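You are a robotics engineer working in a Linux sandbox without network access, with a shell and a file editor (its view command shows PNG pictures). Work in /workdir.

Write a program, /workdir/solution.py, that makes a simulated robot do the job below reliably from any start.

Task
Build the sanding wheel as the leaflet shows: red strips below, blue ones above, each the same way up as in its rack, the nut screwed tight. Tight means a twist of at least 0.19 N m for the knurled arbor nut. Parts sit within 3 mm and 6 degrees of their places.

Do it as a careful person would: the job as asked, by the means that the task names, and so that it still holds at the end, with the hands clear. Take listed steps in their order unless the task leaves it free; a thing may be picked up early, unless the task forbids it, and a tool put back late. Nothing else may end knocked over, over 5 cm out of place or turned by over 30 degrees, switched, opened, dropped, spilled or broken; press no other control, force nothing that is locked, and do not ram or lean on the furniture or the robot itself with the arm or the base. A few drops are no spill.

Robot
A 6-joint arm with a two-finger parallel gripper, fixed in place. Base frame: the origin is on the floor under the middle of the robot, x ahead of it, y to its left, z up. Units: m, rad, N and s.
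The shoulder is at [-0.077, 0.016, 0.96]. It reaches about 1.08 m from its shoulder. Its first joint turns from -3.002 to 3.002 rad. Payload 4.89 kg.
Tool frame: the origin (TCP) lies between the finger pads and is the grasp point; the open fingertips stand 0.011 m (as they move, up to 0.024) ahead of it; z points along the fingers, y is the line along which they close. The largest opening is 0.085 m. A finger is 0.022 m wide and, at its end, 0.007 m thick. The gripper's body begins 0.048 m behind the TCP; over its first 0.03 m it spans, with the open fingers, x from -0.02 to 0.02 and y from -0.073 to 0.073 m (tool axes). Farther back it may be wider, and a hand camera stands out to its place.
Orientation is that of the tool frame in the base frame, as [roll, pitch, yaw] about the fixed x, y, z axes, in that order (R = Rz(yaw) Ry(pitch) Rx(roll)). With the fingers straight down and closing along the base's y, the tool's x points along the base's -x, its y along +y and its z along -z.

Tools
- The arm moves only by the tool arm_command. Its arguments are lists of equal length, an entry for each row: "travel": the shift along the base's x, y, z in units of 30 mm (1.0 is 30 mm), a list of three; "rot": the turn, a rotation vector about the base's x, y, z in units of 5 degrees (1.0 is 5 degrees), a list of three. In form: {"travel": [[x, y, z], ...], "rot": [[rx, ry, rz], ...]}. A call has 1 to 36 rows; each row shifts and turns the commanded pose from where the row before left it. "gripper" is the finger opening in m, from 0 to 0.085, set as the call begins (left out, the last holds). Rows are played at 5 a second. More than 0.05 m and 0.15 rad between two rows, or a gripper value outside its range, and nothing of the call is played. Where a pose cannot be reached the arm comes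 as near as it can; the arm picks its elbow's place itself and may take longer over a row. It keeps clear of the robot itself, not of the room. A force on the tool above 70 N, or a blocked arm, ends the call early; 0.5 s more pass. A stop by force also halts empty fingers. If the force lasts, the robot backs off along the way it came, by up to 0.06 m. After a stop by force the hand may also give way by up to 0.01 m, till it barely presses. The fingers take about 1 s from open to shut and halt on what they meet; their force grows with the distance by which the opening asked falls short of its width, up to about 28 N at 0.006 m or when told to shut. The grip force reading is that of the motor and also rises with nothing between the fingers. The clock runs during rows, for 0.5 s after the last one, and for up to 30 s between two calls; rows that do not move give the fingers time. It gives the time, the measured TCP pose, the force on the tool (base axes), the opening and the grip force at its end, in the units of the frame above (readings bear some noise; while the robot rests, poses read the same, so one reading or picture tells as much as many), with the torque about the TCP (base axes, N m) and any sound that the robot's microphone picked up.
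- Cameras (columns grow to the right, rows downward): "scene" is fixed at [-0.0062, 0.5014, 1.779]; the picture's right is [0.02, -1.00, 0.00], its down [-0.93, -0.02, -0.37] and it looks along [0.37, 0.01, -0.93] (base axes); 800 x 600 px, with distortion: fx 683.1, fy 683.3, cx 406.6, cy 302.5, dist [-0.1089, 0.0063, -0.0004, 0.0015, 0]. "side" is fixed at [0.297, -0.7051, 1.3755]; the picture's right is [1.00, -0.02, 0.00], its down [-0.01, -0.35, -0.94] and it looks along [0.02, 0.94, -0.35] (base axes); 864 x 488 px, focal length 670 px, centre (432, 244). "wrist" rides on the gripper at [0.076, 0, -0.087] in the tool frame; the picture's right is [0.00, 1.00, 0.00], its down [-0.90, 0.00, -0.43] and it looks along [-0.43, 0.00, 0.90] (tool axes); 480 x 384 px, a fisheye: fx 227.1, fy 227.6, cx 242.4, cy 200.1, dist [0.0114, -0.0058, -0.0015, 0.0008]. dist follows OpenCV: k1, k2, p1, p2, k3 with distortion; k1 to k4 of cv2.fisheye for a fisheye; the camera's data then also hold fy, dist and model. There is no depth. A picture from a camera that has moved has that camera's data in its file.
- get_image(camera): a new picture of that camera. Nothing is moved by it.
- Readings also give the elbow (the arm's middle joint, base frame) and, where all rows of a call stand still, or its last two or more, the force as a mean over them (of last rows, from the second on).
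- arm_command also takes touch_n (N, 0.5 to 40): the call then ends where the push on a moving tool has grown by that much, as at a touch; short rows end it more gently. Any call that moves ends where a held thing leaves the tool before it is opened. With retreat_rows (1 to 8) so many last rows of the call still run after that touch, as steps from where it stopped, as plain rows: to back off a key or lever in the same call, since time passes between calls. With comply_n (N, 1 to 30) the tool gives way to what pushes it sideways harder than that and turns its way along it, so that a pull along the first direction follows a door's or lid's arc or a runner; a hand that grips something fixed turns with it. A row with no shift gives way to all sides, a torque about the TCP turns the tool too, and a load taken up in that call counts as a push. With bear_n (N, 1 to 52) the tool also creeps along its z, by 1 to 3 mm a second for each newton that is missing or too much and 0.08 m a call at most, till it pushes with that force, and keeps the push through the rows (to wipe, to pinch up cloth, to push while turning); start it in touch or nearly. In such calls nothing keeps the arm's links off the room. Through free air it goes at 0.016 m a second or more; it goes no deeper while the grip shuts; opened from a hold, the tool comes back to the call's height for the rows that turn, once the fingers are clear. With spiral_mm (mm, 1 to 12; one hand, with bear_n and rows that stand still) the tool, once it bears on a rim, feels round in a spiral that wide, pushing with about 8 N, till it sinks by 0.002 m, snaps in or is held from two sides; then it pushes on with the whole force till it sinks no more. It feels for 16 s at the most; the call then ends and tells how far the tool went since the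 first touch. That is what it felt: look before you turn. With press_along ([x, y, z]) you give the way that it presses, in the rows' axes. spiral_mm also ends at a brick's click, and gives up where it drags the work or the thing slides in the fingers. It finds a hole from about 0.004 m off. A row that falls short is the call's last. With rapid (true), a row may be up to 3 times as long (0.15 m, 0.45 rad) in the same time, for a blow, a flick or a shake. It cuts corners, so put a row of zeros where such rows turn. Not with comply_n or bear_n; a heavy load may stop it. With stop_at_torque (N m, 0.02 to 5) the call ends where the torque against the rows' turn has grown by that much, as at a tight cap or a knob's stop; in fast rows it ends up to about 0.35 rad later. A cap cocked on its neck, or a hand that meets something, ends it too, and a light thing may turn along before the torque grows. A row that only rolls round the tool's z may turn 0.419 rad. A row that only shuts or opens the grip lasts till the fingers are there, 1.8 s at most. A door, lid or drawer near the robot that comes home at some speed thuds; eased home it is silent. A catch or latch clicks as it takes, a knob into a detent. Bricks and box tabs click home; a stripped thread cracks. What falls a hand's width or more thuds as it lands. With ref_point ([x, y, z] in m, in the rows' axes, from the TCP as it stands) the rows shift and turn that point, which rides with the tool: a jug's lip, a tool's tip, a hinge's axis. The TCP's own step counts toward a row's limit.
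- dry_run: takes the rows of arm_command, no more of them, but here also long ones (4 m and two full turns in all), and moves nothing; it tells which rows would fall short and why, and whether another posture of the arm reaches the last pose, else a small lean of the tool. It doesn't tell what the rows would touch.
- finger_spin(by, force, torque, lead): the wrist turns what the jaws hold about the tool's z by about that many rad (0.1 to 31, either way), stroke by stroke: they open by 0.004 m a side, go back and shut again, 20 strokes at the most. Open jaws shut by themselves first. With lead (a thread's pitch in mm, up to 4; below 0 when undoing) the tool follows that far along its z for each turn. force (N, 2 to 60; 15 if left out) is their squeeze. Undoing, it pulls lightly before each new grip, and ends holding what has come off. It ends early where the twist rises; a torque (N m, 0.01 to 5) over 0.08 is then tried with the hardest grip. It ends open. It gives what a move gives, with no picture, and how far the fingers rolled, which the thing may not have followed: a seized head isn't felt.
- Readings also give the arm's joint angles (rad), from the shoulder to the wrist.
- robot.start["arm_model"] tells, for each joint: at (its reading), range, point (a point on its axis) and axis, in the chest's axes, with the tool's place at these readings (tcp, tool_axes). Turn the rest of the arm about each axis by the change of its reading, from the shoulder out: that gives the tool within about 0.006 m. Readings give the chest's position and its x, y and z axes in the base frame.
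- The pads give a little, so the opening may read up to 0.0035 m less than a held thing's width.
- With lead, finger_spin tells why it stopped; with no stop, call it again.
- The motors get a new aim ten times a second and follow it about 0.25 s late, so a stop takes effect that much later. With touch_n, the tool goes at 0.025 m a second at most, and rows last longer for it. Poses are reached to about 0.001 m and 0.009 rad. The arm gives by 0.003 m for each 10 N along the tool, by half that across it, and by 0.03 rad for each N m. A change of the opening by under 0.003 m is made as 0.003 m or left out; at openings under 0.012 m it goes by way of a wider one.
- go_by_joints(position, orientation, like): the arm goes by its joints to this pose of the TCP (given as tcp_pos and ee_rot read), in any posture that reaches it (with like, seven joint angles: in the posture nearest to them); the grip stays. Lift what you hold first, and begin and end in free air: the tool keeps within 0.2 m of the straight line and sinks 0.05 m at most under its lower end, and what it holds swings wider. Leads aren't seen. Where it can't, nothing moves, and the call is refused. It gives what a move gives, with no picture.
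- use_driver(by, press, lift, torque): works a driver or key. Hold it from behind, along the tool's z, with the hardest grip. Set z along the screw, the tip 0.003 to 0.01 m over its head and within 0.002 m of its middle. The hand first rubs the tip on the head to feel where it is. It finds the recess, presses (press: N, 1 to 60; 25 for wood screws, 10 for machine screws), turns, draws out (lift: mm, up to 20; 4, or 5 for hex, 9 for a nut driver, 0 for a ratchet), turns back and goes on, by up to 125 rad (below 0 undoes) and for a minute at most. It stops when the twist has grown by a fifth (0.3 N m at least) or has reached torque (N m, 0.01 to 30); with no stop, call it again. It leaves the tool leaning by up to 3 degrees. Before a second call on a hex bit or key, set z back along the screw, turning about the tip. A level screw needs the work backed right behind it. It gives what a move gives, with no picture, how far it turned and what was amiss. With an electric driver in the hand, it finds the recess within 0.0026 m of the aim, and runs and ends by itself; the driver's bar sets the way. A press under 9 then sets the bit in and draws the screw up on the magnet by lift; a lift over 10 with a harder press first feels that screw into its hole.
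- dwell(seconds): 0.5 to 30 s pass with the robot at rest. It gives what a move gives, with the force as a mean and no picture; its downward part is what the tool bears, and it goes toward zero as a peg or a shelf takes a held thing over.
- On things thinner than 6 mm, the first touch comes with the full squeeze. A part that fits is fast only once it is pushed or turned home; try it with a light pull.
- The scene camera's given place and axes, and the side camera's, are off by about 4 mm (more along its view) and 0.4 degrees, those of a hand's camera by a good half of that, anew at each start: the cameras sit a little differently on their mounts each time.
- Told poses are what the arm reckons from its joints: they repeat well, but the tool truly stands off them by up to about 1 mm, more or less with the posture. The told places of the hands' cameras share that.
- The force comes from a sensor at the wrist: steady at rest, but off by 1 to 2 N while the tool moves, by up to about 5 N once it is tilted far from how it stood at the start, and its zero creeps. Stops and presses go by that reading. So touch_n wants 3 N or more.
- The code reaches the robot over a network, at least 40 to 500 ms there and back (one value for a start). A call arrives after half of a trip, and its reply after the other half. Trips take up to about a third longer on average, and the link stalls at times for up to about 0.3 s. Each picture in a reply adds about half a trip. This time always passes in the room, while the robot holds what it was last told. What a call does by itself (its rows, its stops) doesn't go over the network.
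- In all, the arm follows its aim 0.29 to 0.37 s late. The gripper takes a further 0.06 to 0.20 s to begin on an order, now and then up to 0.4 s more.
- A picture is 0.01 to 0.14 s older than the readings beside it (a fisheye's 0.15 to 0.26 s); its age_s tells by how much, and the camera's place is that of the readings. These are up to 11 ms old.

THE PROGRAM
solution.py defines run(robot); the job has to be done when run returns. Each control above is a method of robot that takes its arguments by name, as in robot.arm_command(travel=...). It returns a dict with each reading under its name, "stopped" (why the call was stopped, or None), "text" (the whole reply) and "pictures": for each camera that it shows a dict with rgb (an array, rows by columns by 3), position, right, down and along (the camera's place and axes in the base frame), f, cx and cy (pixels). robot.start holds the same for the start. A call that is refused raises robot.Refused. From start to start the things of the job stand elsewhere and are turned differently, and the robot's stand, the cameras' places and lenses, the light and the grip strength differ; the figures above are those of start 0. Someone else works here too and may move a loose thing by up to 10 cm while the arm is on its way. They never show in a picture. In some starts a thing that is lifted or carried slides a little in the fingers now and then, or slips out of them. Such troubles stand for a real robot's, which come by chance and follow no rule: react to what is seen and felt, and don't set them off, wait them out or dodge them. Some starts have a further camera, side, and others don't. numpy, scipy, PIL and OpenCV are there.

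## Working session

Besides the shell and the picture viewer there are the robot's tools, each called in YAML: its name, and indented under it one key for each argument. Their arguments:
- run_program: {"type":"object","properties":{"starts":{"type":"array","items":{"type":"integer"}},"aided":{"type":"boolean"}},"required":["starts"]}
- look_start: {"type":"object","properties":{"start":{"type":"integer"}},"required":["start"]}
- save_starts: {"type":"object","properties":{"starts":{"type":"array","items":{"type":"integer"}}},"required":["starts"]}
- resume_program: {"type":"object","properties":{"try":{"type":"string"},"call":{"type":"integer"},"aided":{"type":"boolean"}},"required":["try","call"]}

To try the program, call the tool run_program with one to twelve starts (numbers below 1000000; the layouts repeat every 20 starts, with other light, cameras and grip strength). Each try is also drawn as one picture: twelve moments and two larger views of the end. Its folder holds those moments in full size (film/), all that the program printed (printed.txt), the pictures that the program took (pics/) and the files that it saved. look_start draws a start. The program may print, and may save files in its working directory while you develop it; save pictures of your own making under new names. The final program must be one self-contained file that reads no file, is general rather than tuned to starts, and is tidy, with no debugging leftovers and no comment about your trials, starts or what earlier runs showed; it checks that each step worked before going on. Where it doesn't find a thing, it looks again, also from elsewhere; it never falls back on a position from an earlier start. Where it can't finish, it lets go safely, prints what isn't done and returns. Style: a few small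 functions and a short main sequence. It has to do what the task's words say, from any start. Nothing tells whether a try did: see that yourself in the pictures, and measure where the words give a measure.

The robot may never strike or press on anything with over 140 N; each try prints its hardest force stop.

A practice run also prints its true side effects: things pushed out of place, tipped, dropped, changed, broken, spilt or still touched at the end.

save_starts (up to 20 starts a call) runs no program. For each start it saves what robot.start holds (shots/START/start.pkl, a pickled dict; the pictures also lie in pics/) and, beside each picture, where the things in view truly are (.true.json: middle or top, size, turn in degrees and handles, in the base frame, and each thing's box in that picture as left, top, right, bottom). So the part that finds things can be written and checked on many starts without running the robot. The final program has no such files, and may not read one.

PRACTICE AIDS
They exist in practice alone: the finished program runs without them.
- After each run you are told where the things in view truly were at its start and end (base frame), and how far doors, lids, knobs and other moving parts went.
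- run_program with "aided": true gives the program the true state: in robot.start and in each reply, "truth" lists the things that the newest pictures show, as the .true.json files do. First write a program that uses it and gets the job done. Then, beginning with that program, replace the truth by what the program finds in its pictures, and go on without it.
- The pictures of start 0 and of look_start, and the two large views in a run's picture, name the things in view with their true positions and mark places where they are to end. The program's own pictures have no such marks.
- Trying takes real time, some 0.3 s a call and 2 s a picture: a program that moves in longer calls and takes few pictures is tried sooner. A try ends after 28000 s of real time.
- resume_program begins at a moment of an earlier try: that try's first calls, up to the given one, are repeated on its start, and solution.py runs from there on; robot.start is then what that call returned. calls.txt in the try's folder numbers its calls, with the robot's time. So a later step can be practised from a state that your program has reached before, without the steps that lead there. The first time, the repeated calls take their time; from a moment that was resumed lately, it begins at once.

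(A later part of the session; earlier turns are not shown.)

```bash
cd /workdir; cat src/a_core.py src/a_match.py src/b_arm.py
```

```text
"""Builds the sanding wheel: disc, hub, six red strips, disc, hub, six blue strips, disc, nut.

Poses are 4 x 4 matrices in the base frame. A part's frame lies in its top face, z up.
"""
import collections
import contextlib
import functools
import itertools
from dataclasses import dataclass

import cv2
import numpy as np
from scipy import ndimage
from scipy.spatial.transform import Rotation

MM, DEG = 1e-3, np.pi / 180

# Sizes of the kit.
TABLE = 0.740
COLLAR, HEX_TOP, STUD_TOP = 0.8103, 0.902, 0.927
RADIUS = {"disc": 28 * MM, "hub": 28 * MM, "nut": 17.5 * MM}
HEIGHT = {"disc": 8 * MM, "hub": 36 * MM, "nut": 18.5 * MM, "red": 34.5 * MM, "blue": 34.5 * MM}
REVERSIBLE = ("disc", "hub")
NUT_HEAD = 12.5 * MM  # its knurled part, with a white mark on top and a boss below
POCKET = (17.55 * MM, 22.3 * MM)
STRIP_LENGTH = {"red": 50 * MM, "blue": 36 * MM}
STRIP_WIDTH, SPINE, SLOT = 8 * MM, 18 * MM, 17.9 * MM
RACK_FLOOR, RACK_PITCH = 0.746, 38 * MM
TABLE_FRONT = 0.20  # how far before the arbor the table ends
OTHER_JOBS = ((-2, -0.44, 0.26), (0.43, 2, 0.06), (0.64, 2, 0.26))  # from and to x beside the arbor, and how high
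TILT = {"disc": 35, "hub": 35, "nut": 0, "red": 0, "blue": 0}  # degrees; keeps the palm off the stud
PAD_PLACE = {0: 0, 12: 3.5 * MM, 24: -5 * MM, 35: -7.7 * MM}  # where a ring lies across the pads at each tilt
SLACK = 13 * MM  # how much wider than a part the fingers open
SEATED = {"disc": 3 * MM, "hub": 3 * MM, "red": 3 * MM, "blue": 3 * MM, "nut": 12 * MM}  # the nut: on its thread
PITCH, TIGHT = 1.25, 0.32  # mm and N m
LEAFLET_WIDTH, LEAFLET_LENGTH, LEAFLET_SLOPE = 0.42, 0.30, 60 * DEG


class Trouble(Exception):
    """A step did not work."""


@dataclass(eq=False)
class Thing:
    kind: str
    pose: np.ndarray

    @property
    def middle(self):
        return (self.pose @ middle_of(self.kind))[:3, 3]

    @property
    def upright(self):
        return self.pose[2, 2] > np.cos(5 * DEG)


# ---------------------------------------------------------------- geometry

def pose(position=(0, 0, 0), turn=(0, 0, 0)):
    T = np.eye(4)
    T[:3, :3] = Rotation.from_rotvec(turn).as_matrix()
    T[:3, 3] = position
    return T


def flat(x, y, z, yaw=0.0):
    return pose((x, y, z), (0, 0, yaw))


def downward(position, heading, tilt=0.0):
    """Tool pose with the camera's side toward heading; tilt leans the hand away from there."""
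    return flat(*position, heading) @ pose(turn=(np.pi, 0, 0)) @ pose(turn=(0, tilt, 0))


def raised(T, rise):
    return pose((0, 0, rise)) @ T


def at_height(T, z):
    return raised(T, z - T[2, 3])


def inv(T):
    return np.linalg.inv(T)


def apply(T, points):
    return np.asarray(points) @ T[:3, :3].T + T[:3, 3]


def yaw_of(T):
    return np.arctan2(T[1, 0], T[0, 0])


def turn_between(A, B):
    return Rotation.from_matrix(B[:3, :3] @ A[:3, :3].T).as_rotvec()


def wrap(angle, period=2 * np.pi):
    return (angle + period / 2) % period - period / 2


def unit(angle):
    return np.array([np.cos(angle), np.sin(angle), 0.0])


def apart(A, B):
    return np.hypot(*(A[:2, 3] - B[:2, 3]))


# ---------------------------------------------------------------- pictures

def camera_pose(data):
    u, _, vt = np.linalg.svd(np.column_stack([data["right"], data["down"], data["along"]]))
    T = pose(data["position"])
    T[:3, :3] = u @ vt
    return T


class Picture:
    def __init__(self, data, correction=np.eye(4)):
        self.data = data
        self.rgb = data["rgb"].astype(np.float32)
        self.camera = camera_pose(data) @ correction
        self.layers = {}

    def project(self, points, camera=None):
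        x, y, z = np.moveaxis(apply(inv(self.camera if camera is None else camera), points), -1, 0)
        data, k = self.data, self.data.get("dist", np.zeros(5))
        if data.get("model") == "fisheye":
            r = np.hypot(x, y) + 1e-12
            t = np.arctan2(r, z)
            s = t * np.polyval([k[3], k[2], k[1], k[0], 1], t * t) / r
            a, b, seen = x * s, y * s, t < 60 * DEG
        else:
            x, y = x / np.maximum(z, MM), y / np.maximum(z, MM)
            r2 = x * x + y * y
            s = np.polyval([k[4], k[1], k[0], 1], r2)
            a = x * s + 2 * k[2] * x * y + k[3] * (r2 + 2 * x * x)
            b = y * s + k[2] * (r2 + 2 * y * y) + 2 * k[3] * x * y
            seen = r2 < 1.2
        pixels = np.stack([data["f"] * a + data["cx"], data.get("fy", data["f"]) * b + data["cy"]], -1)
        return np.where(seen[..., None], pixels - 0.5, -1000.0)

    def rays(self):
        """The direction of sight of every second pixel of the wrist camera."""
        data, (height, width) = self.data, self.rgb.shape[:2]
        lens = np.array([[data["f"], 0, data["cx"]], [0, data["fy"], data["cy"]], [0, 0, 1]])
        pixels = np.ascontiguousarray(np.mgrid[1.0:width:2, 1.0:height:2].T)
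        rays = np.insert(cv2.fisheye.undistortPoints(pixels, lens, np.array(data["dist"])), 2, 1, axis=2)
        return rays / np.linalg.norm(rays, axis=2, keepdims=True) @ self.camera[:3, :3].T

    def layer(self, name):
        """The picture as a map of one quality, with channels last."""
        if name not in self.layers:
            r, g, b = np.moveaxis(self.rgb, -1, 0)
            value = {"rgb": lambda: self.rgb,
                     "linear": lambda: 400 * (self.rgb / 255) ** 2.2,
                     "log": lambda: 60 * np.log(self.rgb.mean(2) + 12),
                     "yellow": lambda: 250 * (g - b) / (g + b + 30),
                     "red": lambda: 250 * (r - g - np.maximum(g - b, 0)) / (r + g + 30),
                     "blue": lambda: 200 * (b - r) / (b + r + 30)}[name]()
            self.layers[name] = np.ascontiguousarray(np.atleast_3d(value), np.float32)
        return self.layers[name]

    def sample(self, name, pixels):
        u, v = np.moveaxis(pixels.astype(np.float32), -1, 0)
        return np.atleast_3d(cv2.remap(self.layer(name), u, v, cv2.INTER_CUBIC, borderValue=(np.nan,) * 3))


# ---------------------------------------------------------------- outlines of the parts
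# An outline is a list of (layer, edges); each row of edges is a point and the edge's direction.

def line(a, b, count):
    a, b = np.array(a, float) * MM, np.array(b, float) * MM
    t = 0.1 + 0.8 * (np.arange(count)[:, None] + 0.5) / count
    return np.hstack([a + t * (b - a), np.tile((b - a) / np.linalg.norm(b - a), (count, 1))])


def arc(radius, z, count, first=0.0, last=2 * np.pi):
    t = first + (np.arange(count) + 0.5) / count * (last - first)
    c, s = np.cos(t), np.sin(t)
    return np.column_stack([radius * MM * c, radius * MM * s, 0 * t + z * MM, -s, c, 0 * t])


def moved(T, edges):
    return np.hstack([apply(T, edges[:, :3]), edges[:, 3:] @ T[:3, :3].T])


def around(edges, count):
    return np.vstack([moved(flat(0, 0, 0, 2 * np.pi * k / count), edges) for k in range(count)])


def unhidden(edges, eye, radius, low, high):
    """The edges that an upright cylinder on the z axis (sizes in mm) does not hide from the eye."""
    rays = eye - edges[:, :3]
    z = np.linspace(low, high, 40)[:, None] * MM
    t = (z - edges[:, 2]) / rays[:, 2]
    inside = np.hypot(edges[:, 0] + t * rays[:, 0], edges[:, 1] + t * rays[:, 1]) < radius * MM
    return edges[~(inside & (t > 0)).any(0)]


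def facing(edges, eye):
    """How far the eye stands outside the upright wall under each edge (anticlockwise edges)."""
    return ((eye - edges[:, :3])[:, :2] * edges[:, [4, 3]] * [1, -1]).sum(1)


def arbor_outline(eye):
    """The arbor's frame lies on the table, x along the lugs of its block."""
    collar, top = (COLLAR - TABLE) / MM, (HEX_TOP - TABLE) / MM
    block, rim = around(line((31.8, -31.8, 42), (31.8, 31.8, 42), 14), 4), arc(22.8, collar, 48)
    lugs = around(np.vstack([line((53.7, -11.8, 7), (53.7, 11.8, 7), 6), line((53.7, 11.8, 7), (32, 11.8, 7), 6),
                             line((32, -11.8, 7), (53.7, -11.8, 7), 6)]), 2)
    low = np.vstack([block[facing(block, eye) < 5 * MM], unhidden(lugs, eye, 35, 8, 42)])
    low = np.vstack([unhidden(low, eye, 24.5, 43, collar), rim[facing(rim, eye) < 8 * MM]])
    low = unhidden(unhidden(low, eye, 11, collar, top), eye, 7.5, top, 187)
    if np.hypot(*eye[:2]) < 30 * MM:
        return [("rgb", low)]
    foot = around(line((8, -4.6, collar), (8, 4.6, collar), 4), 6)
    front = facing(foot, eye)[::4] > 0
    corners = around(line((8, 4.6, collar), (8, 4.6, top), 16), 6)[np.repeat(front != np.roll(front, -1), 16)]
    tip = arc(4, (STUD_TOP - TABLE) / MM, 16)
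    return [("rgb", np.vstack([low, foot[facing(foot, eye) > 10 * MM], corners, tip]))]


def disc_outline(eye):
    top, bottom = arc(27.9, 0, 60), arc(27.9, -8, 60)
    return [("rgb", np.vstack([top[facing(top, eye) < 10 * MM], bottom[facing(top, eye) > 50 * MM], arc(9.5, 0, 30)]))]


def nut_outline(eye):
    top = arc(17.4, 0, 48)
    return [("log", np.vstack([top[facing(top, eye) < 10 * MM], arc(5.15, 0, 20)]))]


def silhouette(kind):
    def outline(eye):
        top, bottom = arc(RADIUS[kind] / MM, 0, 48), arc(RADIUS[kind] / MM, -HEIGHT[kind] / MM, 48)
        return [("log", np.vstack([top[facing(top, eye) < 0], bottom[facing(top, eye) > 0]]))]
    return outline


def pocket_edges():
    a, b = POCKET[0] / MM, POCKET[1] / MM
    return np.vstack([line((a, -5.3, 0), (a, -2.5, 0), 2), line((a, 2.5, 0), (a, 5.3, 0), 2),
                      line((a, 5.3, 0), (b, 5.3, 0), 3), line((b, -5.3, 0), (a, -5.3, 0), 3),
                      line((b, 5.3, 0), (b, 2.6, 0), 2), line((b, -2.6, 0), (b, -5.3, 0), 2),
                      line((b, 2.6, 0), (27.8, 2.6, 0), 3), line((27.8, -2.6, 0), (b, -2.6, 0), 3)])


def hub_outline(eye):
    """The hub's x axis runs through a slot and a flat of its bore."""
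    rim = around(arc(27.85, 0, 10, 0.16, np.pi / 3 - 0.16), 6)
    bore = around(line((9.1, -4.5, 0), (9.1, 4.5, 0), 4), 6)
    return [("log", np.vstack([rim[facing(rim, eye) < 5 * MM], around(pocket_edges(), 6), bore]))]


def strip_outline(colour, layer):
    """A strip's frame lies on top of the end of its head, x toward the flap."""
    face = np.vstack([line((0, -4, -34), (0, 4, -34), 10)] + [line((0, y, -34), (0, y, 0), 10) for y in (-4, 4)])
    spine = np.vstack([line((18, -1.5, 0), (18, 1.5, 0), 8)] + [line((11, y, 0), (18, y, 0), 3) for y in (-4, 4)])
    return lambda eye: [(layer, face), (colour, spine)]


OUTLINE = {"disc": disc_outline, "hub": hub_outline, "nut": nut_outline,
           "red": strip_outline("red", "red"), "blue": strip_outline("blue", "blue")}


# ---------------------------------------------------------------- fitting outlines to pictures

def find_edges(picture, layer, edges, reach):
    """For each edge: the nearest strong step across it in the picture, its normal and a weight."""
    pixels = picture.project(edges[:, :3])
    along = picture.project(edges[:, :3] + edges[:, 3:] * 0.1 * MM) - pixels
    along /= np.linalg.norm(along, axis=1, keepdims=True) + 1e-9
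    normal = along[:, ::-1] * [-1, 1]
    s = np.arange(-reach - 1, reach + 1.01, 0.25)
    across = pixels[:, None] + s[:, None] * normal[:, None]
    profile = sum(picture.sample(layer, across + k * along[:, None]) for k in (-0.7, 0, 0.7)) / 3
    step, s = np.nan_to_num(np.linalg.norm(profile[:, 4:] - profile[:, :-4], axis=2)), s[2:-2]
    before, here, after = step[:, :-4], step[:, 2:-2], step[:, 4:]
    peak = (here >= step[:, 1:-3]) & (here >= step[:, 3:-1]) & (here > before) & (here > after)
    best = np.argmax(peak * here * np.exp(-0.5 * (s[2:-2] / reach) ** 2), axis=1)
    a, b, c, peak = (v[np.arange(len(best)), best] for v in (before, here, after, peak))
    shift = s[best + 2] + 0.25 * np.clip((a - c) / np.minimum(a - 2 * b + c, -1e-6), -2, 2)
    return pixels + shift[:, None] * normal, normal, peak * np.clip((b - 2) / 16, 0, 1)


def fit(pictures, outline, T, spread, reaches=(5, 3, 2, 1.5), camera_spread=(0,) * 6):
    """Moves the pose T till the outline lies on the pictures' edges.

    spread: how far T may be off, along (mm) and about (degrees) its axes; camera_spread likewise
    for the camera. Returns the pose, the share of the outline that was seen, and the camera's shift.
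    """
    scale = np.r_[spread, camera_spread] * np.tile([MM] * 3 + [DEG] * 3, 2)
    free, x = np.flatnonzero(scale), np.zeros(12)
    cameras = [picture.camera for picture in pictures]

    def poses(x):
        v = x * scale
        return T @ pose(v[:3], v[3:6]), pose(v[6:9], v[9:])

    def misses(x):
        part, shift = poses(x)
        return np.concatenate([((p.project(apply(part, e[:, :3]), c @ shift) - found) * normal).sum(1)
                               for p, c, e, found, normal, _ in marks])

    for reach in reaches:
        (part, shift), marks = poses(x), []
        for picture, camera in zip(pictures, cameras):
            picture.camera = camera @ shift
            for layer, edges in outline(apply(inv(part), picture.camera[:3, 3])):
                if len(edges):
                    marks.append((picture, camera, edges) + find_edges(picture, layer, moved(part, edges), reach))
        strength = np.concatenate([mark[-1] for mark in marks])
        slope = np.column_stack([(misses(x + 1e-3 * np.eye(12)[i]) - misses(x)) / 1e-3 for i in free])
        slope[np.abs(slope).max(1) > 1e4] = 0
        miss = misses(x)
        for _ in range(8):
            weight = strength / (1 + (miss / (reach / 4)) ** 2) / 0.6 ** 2
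            change = -np.linalg.solve(slope.T * weight @ slope + np.eye(len(free)), slope.T * weight @ miss + x[free])
            x[free] += change
            miss = miss + slope @ change
    part, shift = poses(x)
    return part, float(np.mean((strength > 0.2) & (np.abs(miss) < 0.7))), shift


def best_of(pictures, outline, guesses, spread, reaches=(4, 2.5, 1.5)):
    fits = [fit(pictures, outline, T, spread, reaches)[:2] for T in guesses]
    return max(fits, key=lambda result: result[1], default=(None, 0.0))


# ---------------------------------------------------------------- matching the faces of the parts

def size_of(kind):
    length, width = (2 * RADIUS[kind],) * 2 if kind in RADIUS else (STRIP_LENGTH[kind], STRIP_WIDTH)
    return np.array([length, width, NUT_HEAD if kind == "nut" else HEIGHT[kind]])


def middle_of(kind):
    return pose((STRIP_LENGTH.get(kind, 0) / 2, 0, -size_of(kind)[2] / 2))


def tumbled(kind, T, angle):
    return T @ middle_of(kind) @ pose(turn=(0, angle, 0)) @ inv(middle_of(kind))


def settled(kind, T):
    """The thing at this pose, taken as level if it nearly is; discs and hubs are the same either way up."""
    if kind in REVERSIBLE and T[2, 2] < 0:
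        T = tumbled(kind, T, np.pi)
    if T[2, 2] > np.cos(7 * DEG):
        T = flat(*(T @ middle_of(kind))[:3, 3], yaw_of(T)) @ inv(middle_of(kind))
    return Thing(kind, T)


def points_of(thing):
    """Points round the top and the bottom of a thing."""
    if thing.kind in RADIUS:
        top = arc(RADIUS[thing.kind] / MM, 0, 16, -np.pi / 16, 31 * np.pi / 16)[:, :3]
    else:
        top = np.array([(x, y, 0) for x in np.linspace(0, STRIP_LENGTH[thing.kind], 4) for y in (-4 * MM, 4 * MM)])
    return apply(thing.pose, np.vstack([top, top - (0, 0, HEIGHT[thing.kind])]))


@functools.cache
def rests(kind):
    """The ways in which a part can lie on the level z = 0, the nearest to upright first."""
    turns = [(0, 0, 0), (90, 0, 0), (-90, 0, 0), (0, -90, 0), (0, 90, 0), (180, 0, 0)]
    turns = {"disc": turns[::5], "hub": turns[::5] + turns[1:3], "nut": turns[:3] + turns[5:]}.get(kind, turns)
    poses = [pose(turn=np.multiply(turn, DEG)) @ inv(middle_of(kind)) for turn in turns]
    return [raised(T, -points_of(Thing(kind, T))[:, 2].min()) for T in poses]


@functools.cache
def skin(kind):
    """Points on a part's faces, from its middle; their normals times their areas; which of them are not bristles."""
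    cells, size = np.arange(1, 61)[:, None] * (0.8192, 0.6710, 0.5497) % 1 - 0.5, size_of(kind)
    if kind in RADIUS:
        ways = np.array([unit(2 * np.pi * share) for share in cells[:, 0]])
        faces = [(ways * np.sqrt(0.56 + 0.88 * cells[:, 1:2]) / 2 + (0, 0, side / 2), 0 * ways + (0, 0, 0.7 * side))
                 for side in (-1, 1)] + [(ways / 2 + cells * (0, 0, 1), np.pi * ways)]
    else:
        faces = [(np.where(normal, normal / 2, cells), 0 * cells + normal) for normal in np.vstack([np.eye(3), -np.eye(3)])]
    points, normals = (np.vstack(column) for column in zip(*faces))
    body = ((points[:, 0] + 0.5) * size[0] < SPINE) | (normals[:, 1] < 0) | (kind in RADIUS)
    plain = body | (points[:, 1] > -0.25)  # the edge of the backing blurs into the bristles
    return (points * size)[plain], (normals * size.prod() / size / len(cells))[plain], body[plain]


def evidence(picture, kind, table):
    """For each pixel, up to 1: how much it looks like bristles, and like the body of this kind of part."""
    r, g, b = np.moveaxis(np.log(cv2.GaussianBlur(picture.rgb, (0, 0), 0.7) / table + 0.05), -1, 0)
    redder, yellower = r - g, g - b
    bristles = np.min([yellower - 0.15, 0.43 * yellower - 0.065 * g - redder, redder + 0.05, 0.25 - g], axis=0) / 0.035
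    if kind in RADIUS:
        body = np.minimum(g / 0.08 - 2.5 if kind == "disc" else -g / 0.15 - 2.3, 3 - np.hypot(redder, yellower) / 0.06)
    else:
        body = (redder - 0.4 * yellower - 0.3 if kind == "red" else -yellower - 0.15) / 0.08
    return np.clip(np.dstack([bristles, body]), -0.7, 1).astype(np.float32)


def agreement(picture, maps, kind, middles):
    """For each pose of the part's middle: the solid angle that looks like it less that which does not; and its whole.

    maps: the evidence, and how far the sight is free. What is hidden counts a little against the pose.
    """
    points, areas, body = skin(kind)
    turns = np.swapaxes(middles[:, :3, :3], 1, 2)
    points = points @ turns + middles[:, None, :3, 3]
    rays = picture.camera[:3, 3] - points
    distances, seen = np.linalg.norm(rays, axis=2), cv2.remap(maps, np.float32(picture.project(points)), None, cv2.INTER_LINEAR)
    hidden = distances > seen[..., 2] + 0.004
    angles = np.maximum((areas @ turns * rays).sum(2), 0) / distances ** 3 * np.where(hidden, 0.1, 1)
    return np.array([(angles * np.where(hidden, -0.5, np.where(body, seen[..., 1], seen[..., 0]))).sum(1), angles.sum(1)])


def match(views, kind, guesses, spread, count=300, rounds=9):
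    """Tries poses round the guesses, ever nearer to the best ones, against views of (picture, maps).

    spread: mm along and degrees about the base axes. Returns the pose, its agreement (up to 1) and its score.
    """
    random, middles = np.random.default_rng(0), np.array(guesses) @ middle_of(kind)
    for k in range(rounds):
        steps = random.normal(size=(count, 6)) * spread * np.repeat([MM, DEG], 3) * 0.68 ** k
        trials = random.choice(middles, count)
        trials[:, :3, :3] = Rotation.from_rotvec(steps[:, 3:]).as_matrix() @ trials[:, :3, :3]
        trials[:, :3, 3] += steps[:, :3]
        trials[:, 2, 3] = np.maximum(trials[:, 2, 3], TABLE - (trials[:, 2, :3] @ skin(kind)[0].T).min(1))
        middles = np.vstack([middles, trials])
        score, whole = sum(agreement(picture, maps, kind, middles) for picture, maps in views)
        best = np.argsort(-score)[:count // 20]
        middles = middles[best]
    return middles[0] @ inv(middle_of(kind)), score[best[0]] / (whole[best[0]] + 1e-9), score[best[0]]


def on_circles(picture, layer, T, radii, count=36):
    points = np.stack([apply(T, arc(radius / MM, 0, count)[:, :3]) for radius in radii])
    return np.nan_to_num(picture.sample(layer, picture.project(points)))


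def neck_shade(picture, T):
    """How much darker than its spine the neck of a strip looks."""
    y = 4 * np.sign(apply(inv(T), picture.camera[:3, 3])[1])
    lines = np.stack([apply(T, line((x, y, -34), (x, y, 0), 12)[:, :3]) for x in (7.5, 14.5)])
    return np.clip(np.nan_to_num(np.diff(picture.sample("log", picture.project(lines)).mean((1, 2)))[0] / 60), -0.2, 0.2)


def white_mark(picture, T):
    """Above zero if the top of the nut shows its mark, below if it should but does not."""
    eye = apply(inv(T), picture.camera[:3, 3])
    spokes = on_circles(picture, "log", T, [0.009, 0.011, 0.013], 90)[..., 0].mean(0)
    return np.clip((spokes.max() - np.median(spokes)) / 60 - 0.45, -0.2, 0.2) * (eye[2] > 0.25 * np.linalg.norm(eye))


def how_it_lies(views, kind, point):
    """The thing that lies near the point in any way, or None; to lie level is the likelier."""
    fits, yaws, pictures = [], np.arange(0, 360, 30) * DEG, [picture for picture, _ in views]
    for rest in rests(kind):
        for odds, z, spread in ((1.14, TABLE, (10, 10, 0, 0, 0, 15)), (1.07, point[2] - 0.01, (9, 9, 9, 0, 0, 15)),
                                (1, point[2] - 0.01, (9, 9, 9, 20, 20, 15))):
            T, share, score = match(views, kind, [flat(*point[:2], max(z, TABLE), yaw) @ rest for yaw in yaws], spread)
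            fits.append((odds * score, share, T))
    _, share, T = max(fits, key=lambda entry: entry[0])
    note("fits", T, [round(1e3 * f[0]) for f in fits])  #dbg
    if kind == "disc" and share > 0:
        note("disc share", share)  #dbg
        T, share, _ = fit(pictures, disc_outline, settled(kind, T).pose, (3, 3, 3, 6, 6, 0))
    elif kind not in REVERSIBLE:
        telltale, step = (white_mark, 180) if kind == "nut" else (neck_shade, 90)
        fits = [match(views, kind, [tumbled(kind, T, a * DEG)], (1, 1, 0, 0, 0, 1), rounds=4) for a in range(0, 360, step)]
        note("necks", [(round(1e3 * f[2]), round(float(np.mean([telltale(p, f[0]) for p in pictures])), 2)) for f in fits])  #dbg
        T, share, _ = max(fits, key=lambda entry: entry[2] * (1 + np.mean([telltale(p, entry[0]) for p in pictures])))
    note("lies", kind, share, T)  #dbg
    return settled(kind, T) if share > 0.4 else None


# ---------------------------------------------------------------- the arm

def fingertip(width):
    """How far the fingertips stand ahead of the TCP at this opening."""
    return 0.011 + 0.935 * (np.sqrt(0.0571 ** 2 - (width / 2 - 0.0049) ** 2) - 0.043)


def base_and_roll(T):
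    """The angles of the arm's first and last joints at this tool pose."""
    x, y, _ = T[:3, 3] - 0.242 * T[:3, 2] - (0.06, 0, 0)
    base = np.arctan2(y, x) - np.arcsin(min(1, 0.134 / np.hypot(x, y)))
    link = np.cross(unit(base + np.pi / 2), T[:3, 2])
    return base, np.arctan2(np.cross(link, T[:3, 0]) @ T[:3, 2], link @ T[:3, 0])


def sweep(start, end):
    """Poses from start to end, turning the way round that the last joint allows."""
    rough = np.subtract(*np.subtract(base_and_roll(end), base_and_roll(start)))
    spin = rough + wrap(yaw_of(end) - yaw_of(start) - rough)
    lean = turn_between(inv(end) @ flat(0, 0, 0, spin) @ start, np.eye(4))
    offset = end[:3, 3] - start[:3, 3]
    count = int(max(np.linalg.norm(offset) / 0.04, np.hypot(spin, np.linalg.norm(lean)) / 0.13) + 1)
    poses = [flat(0, 0, 0, s * spin) @ start @ pose(turn=s * lean) for s in np.linspace(0, 1, count + 1)]
    for k, T in enumerate(poses):
        T[:3, 3] = start[:3, 3] + offset * k / count
    return poses


def rows_along(poses):
    return np.array([np.r_[B[:3, 3] - A[:3, 3], turn_between(A, B)] for A, B in zip(poses, poses[1:])])


def as_arguments(rows):
    return {"travel": (rows[:, :3] / 0.03).tolist(), "rot": (rows[:, 3:] / (5 * DEG)).tolist()}


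class Arm:
    STEP = np.repeat([MM, DEG / 2], 3)  # the arm takes its aim in these steps

    def __init__(self, robot):
        self.robot, self.reply = robot, robot.start
        tool = pose(self.reply["tcp_pos"])
        tool[:3, :3] = Rotation.from_matrix(np.transpose(self.reply["arm_model"]["tool_axes"])).as_matrix()
        self.mount = inv(tool) @ camera_pose(self.reply["pictures"]["wrist"])
        self.correction = np.eye(4)
        self.bias = np.zeros(3)  # how far from where they are seen the slots are felt to be
        self.held = None  # a thing with its pose in the tool frame

    @property
    def tool(self):
        T = pose(self.reply["tcp_pos"])
        T[:3, :3] = Rotation.from_euler("xyz", self.reply["ee_rot"]).as_matrix()
        return T

    @property
    def carried(self):
        return self.tool @ self.held.pose

    @property
    def width(self):
        return self.reply["width"]

    def look(self, camera="wrist"):
        reply = self.robot.get_image(camera=camera)
        data = reply["pictures"][camera]
        picture = Picture(data, self.correction if camera == "wrist" else np.eye(4))
        picture.tool, picture.opening = camera_pose(data) @ inv(self.mount), self.width
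        keep(self, picture, reply)  #dbg
        return picture

    def play(self, rows, rest=2, **options):
        """Plays rows of (shift, turn); tells whether they ran to their end."""
        rows = np.vstack([np.reshape(rows, (-1, 6)), np.zeros((rest, 6))])
        for first in range(0, len(rows), 36):
            self.reply = self.robot.arm_command(**as_arguments(rows[first:first + 36]), **options)
            trace(self)  #dbg
            if self.held and self.width < span(self.held.kind, self.held.pose) - 0.005:
                kind, self.held = self.held.kind, None
                raise Trouble(f"the {kind} part is not in the fingers")
            if self.held and "thud" in str(self.reply.get("heard")):
                raise Trouble("something has fallen")
            if self.reply["stopped"] or "out of reach" in self.reply["text"]:
                return False
        return True

    def reaches(self, poses):
        rows = rows_along([poses[round(k)] for k in np.linspace(0, len(poses) - 1, min(len(poses), 37))])
        return "every row is in reach" in self.robot.dry_run(**as_arguments(rows))["text"]

    def move(self, change, step=0.03, **options):
        """Shifts and turns by whole steps, along a straight line."""
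        change = np.round(change / self.STEP) * self.STEP
        count = int(max(np.linalg.norm(change[:3]) / step, np.linalg.norm(change[3:]) / 0.13) + 0.999) or 1
        return self.play([change / count] * count, **options)

    def go(self, target, **options):
        return self.move(rows_along([self.tool, target])[0], **options)

    def rise(self, height, **options):
        return self.move(np.r_[0, 0, height, 0, 0, 0], **options)

    def grip(self, width):
        self.play([], rest=3, gripper=width)
```

```bash
cd /workdir; cat src/c_find.py src/d_room.py
```

```text
# ---------------------------------------------------------------- finding things on the table

class TopView:
    """A picture laid onto level planes, on a grid round the origin of a frame."""

    def __init__(self, picture, frame, half_x=0.45, half_y=0.3, step=2 * MM):
        self.picture, self.frame, self.step = picture, frame, step
        x, y = np.meshgrid(np.arange(-half_x, half_x, step), np.arange(-half_y, half_y, step))
        self.points = apply(frame, np.stack([x, y, 0 * x], -1))

    def at(self, layer, z):
        self.points[..., 2] = z
        return self.picture.sample(layer, self.picture.project(self.points))[..., 0]

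    def correlate(self, view, samples, yaw=0.0):
        """Sums the view under samples (x, y, weight), laid at each cell in turn."""
        cells = np.round(apply(flat(0, 0, 0, yaw), samples * [1, 1, 0])[:, :2] / self.step).astype(int)
        size = np.abs(cells).max()
        kernel = np.zeros((2 * size + 1,) * 2, np.float32)
        np.add.at(kernel, (cells[:, 1] + size, cells[:, 0] + size), samples[:, 2])
        return cv2.filter2D(view, -1, kernel, borderType=cv2.BORDER_REPLICATE)

    def peaks(self, scores, z, yaws, least, count):
        """The best (score, pose) in a stack of score maps, one map for each yaw."""
        score = scores.max(0)
        tops = np.argwhere((score == ndimage.maximum_filter(score, int(0.04 / self.step) | 1)) & (score > least))
        tops = sorted(map(tuple, tops), key=lambda cell: -score[cell])[:count]
        return [(score[i, j], flat(*self.points[i, j, :2], z, yaw_of(self.frame) + yaws[np.argmax(scores[:, i, j])]))
                for i, j in tops]

    def match(self, layer, parts, yaws, least, count=1, limits=(None, None)):
        """Looks for a pattern of (height, samples) parts; its poses are given at the first height."""
        views = [self.at(layer, z) for z, _ in parts]
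        views = [np.clip(np.where(np.isnan(view), 0, view - np.nanmedian(view)), *limits) for view in views]
        scores = np.array([sum(self.correlate(view, samples, yaw) for view, (_, samples) in zip(views, parts))
                           for yaw in yaws])
        return [T for _, T in self.peaks(scores, parts[0][0], yaws, least, count)]

    def circles(self, z, radius, count):
        """(score, pose) of the places round which the edges at this height best follow a circle."""
        gy, gx = np.nan_to_num(np.gradient(cv2.GaussianBlur(self.at("log", z), (0, 0), 0.6)))
        norm, t = gx * gx + gy * gy + 1.5 ** 2, np.linspace(0, 2 * np.pi, 96, endpoint=False)
        score = sum(self.correlate(field / norm, np.column_stack([radius * np.cos(t), radius * np.sin(t), wave / len(t)]))
                    for field, wave in ((gx * gx - gy * gy, np.cos(2 * t)), (2 * gx * gy, np.sin(2 * t))))
        return self.peaks(score[None], z, [0], 0.5, count)


def patch(x0, x1, y0, y1, weight):
    """Samples over a rectangle (mm) whose weights add up to weight."""
    x, y = np.meshgrid(np.linspace(x0, x1, int(x1 - x0) // 2 + 1), np.linspace(y0, y1, int(y1 - y0) // 2 + 1))
    return np.column_stack([x.ravel() * MM, y.ravel() * MM, np.full(x.size, weight / x.size)])


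def find_arbor(picture, frame):
    """The arbor's pose with y away from the robot, or None."""
    top = patch(-30, 30, -30, 30, 1)
    top = top[np.hypot(top[:, 0], top[:, 1]) > 27 * MM]
    top[:, 2] = 0.7 / len(top)
    lugs = [patch(40, 52, -10, 10, 0.15), patch(-52, -40, -10, 10, 0.15)]
    gaps = [patch(x, x + 10, y, y + 12, -0.125) for x in (-52, 42) for y in (-30, 18)]
    pattern = [(TABLE + 0.042, top), (TABLE + 0.007, np.vstack(lugs + gaps)), (COLLAR, patch(-14, 14, -14, 14, -0.5))]
    guesses = TopView(picture, frame).match("yellow", pattern, np.arange(-90, 90, 10) * DEG, least=5, count=3)
    guesses = [flat(*T[:2, 3], TABLE, yaw_of(T)) for T in guesses]
    arbor, seen = best_of([picture], arbor_outline, guesses, (4, 4, 0, 0, 0, 6))
    return arbor if seen > 0.6 else None


def find_rack(pictures, arbor, colour):
    """The poses of the six strips that stand in a row, from the picture that shows them most from above."""
    offsets, top = (np.arange(6) - 2.5) * RACK_PITCH, RACK_FLOOR + HEIGHT[colour]
    comb = np.vstack([patch(0, 18, y - 3, y + 3, 1 / 6) for y in offsets / MM]
                     + [patch(20, 34, y - 1, y + 3, -1 / 12) for y in offsets / MM]
                     + [patch(1, 17, y + 15, y + 23, -1 / 5) for y in offsets[:5] / MM])
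    found = [(apart(rack, picture.camera), rack) for picture in pictures for rack in
             TopView(picture, arbor).match(colour, [(top, comb)], np.arange(44, 137, 1.5) * DEG, 12, limits=(0, 60))]
    return [min(found, key=lambda entry: entry[0])[1] @ flat(0, y, 0) for y in offsets] if found else []


def leaflet_outline(eye):
    """The leaflet's frame lies in the middle of its foot, y toward its back."""
    x, (y, z) = LEAFLET_WIDTH / 2 / MM, unit(LEAFLET_SLOPE)[:2] * LEAFLET_LENGTH / MM
    return [("log", np.vstack([line((-x, 0, 2), (x, 0, 2), 40), line((-x, 0, 2), (-x, y, z), 30),
                               line((x, 0, 2), (x, y, z), 30)]))]


def find_leaflet(picture, arbor):
    x = LEAFLET_WIDTH / 2 / MM
    pattern = [(TABLE, np.vstack([patch(-x, x, 2, 10, 1), patch(-x, x, -10, -2, -1)]))]
    for rise in (10, 40, 70, 100):
        y = rise / np.tan(LEAFLET_SLOPE)
        sides = [patch(s * (x + d) - 4, s * (x + d) + 4, y - 4, y + 4, -np.sign(d) / 8) for s in (-1, 1) for d in (-6, 6)]
        pattern.append((TABLE + rise * MM, np.vstack(sides)))
    guesses = TopView(picture, arbor, step=3 * MM).match("log", pattern, np.arange(-24, 25, 2) * DEG, least=10,
                                                         limits=(-10, 40))
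    leaflet, seen = best_of([picture], leaflet_outline, guesses, (8, 8, 0, 0, 0, 2), (4, 3, 2))
    return leaflet if seen > 0.4 else None


def find_tray(picture, arbor):
    """The least and greatest x and y, in the arbor's frame, of each wide red thing."""
    view = TopView(picture, arbor, half_x=0.6, step=4 * MM)
    blobs, count = ndimage.label(ndimage.binary_opening(view.at("red", TABLE + 0.02) > 40, iterations=8))
    areas = [apply(inv(arbor), view.points[blobs == k + 1]) for k in range(count)]
    return [np.column_stack([area.min(0) - 0.012, area.max(0) + 0.012])[:2].ravel() for area in areas]


def find_rings(picture, frame, half_x, half_y):
    """Discs, hubs and nuts that lie on the table, as (score, thing)."""
    view, found = TopView(picture, frame, half_x, half_y), []
    for kind, radius in RADIUS.items():
        for roundness, T in view.circles(TABLE + HEIGHT[kind], radius, 8):
            shade = (np.median(on_circles(picture, "log", T, [0.5 * radius, 0.85 * radius]))
                     - np.median(on_circles(picture, "log", T, [radius + 0.012])))
            if (shade > -12) == (kind == "disc"):
                T, seen, _ = fit([picture], silhouette(kind), T, (4, 4, 0, 0, 0, 0), (5, 3, 1.5))
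                found.append((roundness + seen, Thing(kind, T)))
    return [(score, thing) for score, thing in found if score > 1]


def refit(view, thing):
    """The exact pose of a thing that lies about where it is thought to, or None."""
    kind, T = thing.kind, thing.pose
    if not thing.upright:
        T, seen, _ = match([view], kind, [T], (2, 2, 0, 0, 0, 2))
    elif kind in RADIUS:
        T = match([view], kind, [T], (4, 4, 0, 0, 0, 0))[0]
        guesses = [G @ flat(0, 0, 0, yaw * DEG) for G in (thing.pose, T) for yaw in range(0, 60 if kind == "hub" else 1, 15)]
        T, seen = best_of(view[:1], OUTLINE[kind], guesses, (5, 5, 0, 0, 0, 8 * (kind == "hub")), (7, 4, 2.5, 1.5))
        seen *= kind != "nut" or white_mark(view[0], T) >= 0
    else:
        T, seen, _ = match([view], kind, [T], (5, 5, 0, 0, 0, 0))
        T = fit(view[:1], OUTLINE[kind], T, (2, 2, 0, 0, 0, 1), (3, 2, 1.5))[0]
    note("refit", kind, seen, inv(thing.pose) @ T)  #dbg
    return T if seen > 0.45 else None


# ---------------------------------------------------------------- room for the hand
# A solid is a list of planes that close it in from the sides and from above.

TABLE_TOP = np.array([[0, 0, 1, -TABLE]])


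def block(T, x0, x1, y0, y1, top):
    return np.array([[-1, 0, 0, x0], [1, 0, 0, -x1], [0, -1, 0, y0], [0, 1, 0, -y1], [0, 0, 1, T[2, 3] - top]]) @ inv(T)


def post(T, radius, top):
    sides = [np.r_[unit(a), -unit(a) @ T[:3, 3] - radius] for a in np.arange(16) * np.pi / 8]
    return np.vstack(sides + [[0, 0, 1, -top]])


@functools.cache
def hand_points(width):
    """Points on the hand, in the tool frame; each row of the table is a level z, an x range and a y range."""
    tip, half = fingertip(width) / MM, width / 2 / MM
    widest = 61 + 0.3 * half
    shapes = [[(tip, -11, 11, half, half + 7), (tip - 5, -11, 11, half, half + 7),
               (tip - 7, -11, 11, half, half + 14), (tip - 26, -11, 11, half, half + 16),
               (tip - 38, -14, 14, half, half + 31), (-66, -16, 16, 0, widest), (-92, -16, 16, 0, widest)],
              [(tip - 38, -20, 20, half, half + 12), (-48, -20, 20, 0, 28), (-84, -20, 20, 0, 42)],
              [(-81, -62, 99, 0, 17), (-120, -62, 99, 0, 17)]]
    points = [tuple(point) for z in range(-84, -180, -12) for point in arc(38.5, z, 24)[:, :3] / MM]
    for shape in map(np.array, shapes):
        for z in np.union1d(shape[:, 0], np.arange(shape[-1, 0], shape[0, 0], 8)):
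            x0, x1, y0, y1 = (np.interp(-z, -shape[:, 0], column) for column in shape.T[1:])
            points += [(x, side * y, z) for x in np.linspace(x0, x1, int(x1 - x0) // 16 + 2)
                       for y in np.linspace(y0, y1, int(y1 - y0) // 15 + 2) for side in (-1, 1)]
    return np.unique(points, axis=0) * MM


def gap(points, solids):
    return np.min([(points @ solid[:, :3].T + solid[:, 3]).max(1) for solid in solids], axis=0)


def first_hit(eye, rays, solids):
    """How many times its length each ray goes from the eye before it meets a solid, up to 2."""
    nearest = np.full(rays.shape[:-1], 2, np.float32)
    for solid in solids:
        slopes = np.tensordot(np.float32(solid[:, :3]), np.float32(rays), (1, -1))
        crossings = (-np.float32(solid @ np.r_[eye, 1]) / (slopes.T + 1e-9)).T
        enters, leaves = np.where(slopes < 0, crossings, 0).max(0), np.where(slopes < 0, 2, crossings).min(0)
        nearest = np.where(enters < leaves, np.minimum(enters, nearest), nearest)
    return nearest


def clearance(T, hand, solids):
    """The least gap between the solids and the hand or the wrist at the tool pose T."""
    wrist, axis = T[:3, 3] - 0.242 * T[:3, 2], unit(base_and_roll(T)[0] + np.pi / 2)
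    link = np.cross(axis, T[:3, 2])
    link /= np.linalg.norm(link)
    joints = wrist + np.array([-0.02 * link, 0.05 * T[:3, 2], 0.1 * link, 0.1 * link - 0.127 * axis])
    return min(gap(apply(T, hand), solids).min(), gap(joints, solids).min() - 0.06)


def solid_of(thing, closed=False):
    """The solid of a thing with all that is under it, unless it is to be closed from below."""
    sides = np.array([unit(yaw_of(thing.pose) + k * np.pi / 8) for k in range(16)] + [(0, 0, 1)] + [(0, 0, -1)] * closed)
    return np.column_stack([sides, -(points_of(thing) @ sides.T).max(0)])


def span(kind, T):
    """The width between the fingers of a thing with the pose T in the tool frame."""
    return 2 * RADIUS[kind] if kind in RADIUS else np.abs(T[1, :3]) @ size_of(kind)


def hand_round(kind, T):
    """The points of the hand when it is open round such a thing."""
    return hand_points(round(span(kind, T) + SLACK, 3))


def rating(T, hand, solids):
    """How good a tool pose is; above zero, the hand is clear and the last joint within its range."""
    roll = abs(base_and_roll(T)[1])
    return min(clearance(T, hand, solids) - 0.002, 0.012) * (1 - 0.1 * roll) if roll < 171 * DEG else -1


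def grasp_pose(thing, heading, tilt):
    """A strip is taken with the camera over its head, a ring from any side."""
    if thing.kind not in RADIUS:
        return thing.pose @ downward((0.0235, 0, -0.006), np.pi, tilt * DEG) @ pose((0, 0, -0.013))
    depth = {"disc": 0.0068, "hub": 0.016, "nut": 0.0155}[thing.kind]
    tips = thing.pose[:3, 3] - (0, 0, depth - (PAD_PLACE[tilt] + 0.011) * np.sin(tilt * DEG))
    return downward(tips, heading, tilt * DEG) @ pose((-PAD_PLACE[tilt], 0, -fingertip(2 * RADIUS[thing.kind])))


def grasps(thing, solids, tilts):
    """The clear tool poses for taking an upright thing, the best first."""
    ways = itertools.product(np.arange(0, 360 if thing.kind in RADIUS else 1, 4) * DEG, tilts)
    poses = [grasp_pose(thing, *way) for way in ways]
    hand = hand_round(thing.kind, inv(poses[0]) @ thing.pose)
    solids = [solid for solid in solids if gap(thing.pose[None, :3, 3], [solid])[0] < 0.35]
    ratings = [rating(T, hand, solids) for T in poses]
    return [poses[k] for k in np.argsort(ratings)[::-1] if ratings[k] > 0]


def above(level, T, kind, held):
    """Whether the hand at T, shut on the thing or open round it, keeps above a level and points down enough."""
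    hand = np.vstack([hand_round(kind, held), hand_points(round(span(kind, held), 3))])
    return T[2, 2] < -0.45 and apply(T, hand)[:, 2].min() > level


def ways_down(kind, held):
    """How a thing held so can be put on the table without the hand touching it."""
    spin = flat(0, 0, 0, -np.arctan2(held[1, 1], held[1, 0]) * (kind in RADIUS))
    return [rest @ spin for rest in rests(kind) if above(0.0006, rest @ spin @ inv(held), kind, held)]


def rough_grasps(thing, solids):
    """The clear tool poses for taking a fallen thing; first those that let it be put down most nearly upright."""
    kind, found = thing.kind, []
    cells = np.array(list(itertools.product(*[np.linspace(-0.5, 0.5, 9)] * 3))) * (kind not in RADIUS, kind not in RADIUS, 1)
    core = apply(middle_of(kind), np.unique(cells, axis=0) * size_of(kind))
    axes = [unit(k * np.pi / 6) for k in range(12)] if kind in RADIUS else np.vstack([np.eye(3), -np.eye(3)])
    for axis in [axis for axis in np.array(axes) @ thing.pose[:3, :3].T if abs(axis[2]) < 0.6]:
        frame = downward(thing.middle, np.arctan2(axis[1], axis[0]) + np.pi / 2) @ pose(turn=(-np.arcsin(axis[2]), 0, 0))
        tip = fingertip(span(kind, inv(frame) @ thing.pose))
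        for tilt, x, z in itertools.product(range(-45, 61, 15), (0, -7, 7), np.arange(-7, 13, 1.5)):
            T = frame @ pose((x * MM, 0, -z * MM), (0, tilt * DEG, 0)) @ pose((0, 0, 0.005 - tip))
            held = inv(T) @ thing.pose
            points = apply(held, core)
            bite = np.minimum(0.011 - np.abs(points[:, 0]), tip - points[:, 2]).max()
            for rest in ways_down(kind, held)[:1] if bite > 0.003 and above(TABLE + 0.001, T, kind, held) else []:
                room, lean = rating(T, hand_round(kind, held), solids) + 0.002, max(T[2, 2], (rest @ inv(held))[2, 2])
                up = abs(rest[2, 2]) if kind in REVERSIBLE else rest[2, 2]
                found += [(up + min(room, 0.005) + min(bite, 0.006) - 0.004 * lean - 1e-4 * abs(x), T)] * int(room > 0)
    return [T for _, T in sorted(found, key=lambda entry: -entry[0])]


def routes(start, end, hand, solids, detour):
    """Ways that go up or down, across as low as is clear, and to the end; some turn the hand at the detour's place."""
    solids = solids + [TABLE_TOP]
    least = min(0.012, *(clearance(at_height(T, 1.3), hand, solids) - 0.002 for T in (start, end)))
    for turn_at, lowest in itertools.product(([], [end], [start]), (max, min)):
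        stops = [start] + [pose(detour - T[:3, 3]) @ T for T in turn_at] + [end]
        for z in np.arange(lowest(start[2, 3], end[2, 3]), 1.16, 0.012):
            level = [at_height(T, z) for T in stops]
            across = [T for A, B in zip(level, level[1:]) for T in sweep(A, B)]
            if all(clearance(T, hand, solids) > least for T in across):
                yield sweep(start, level[0]), across + sweep(level[-1], end)
                break
```

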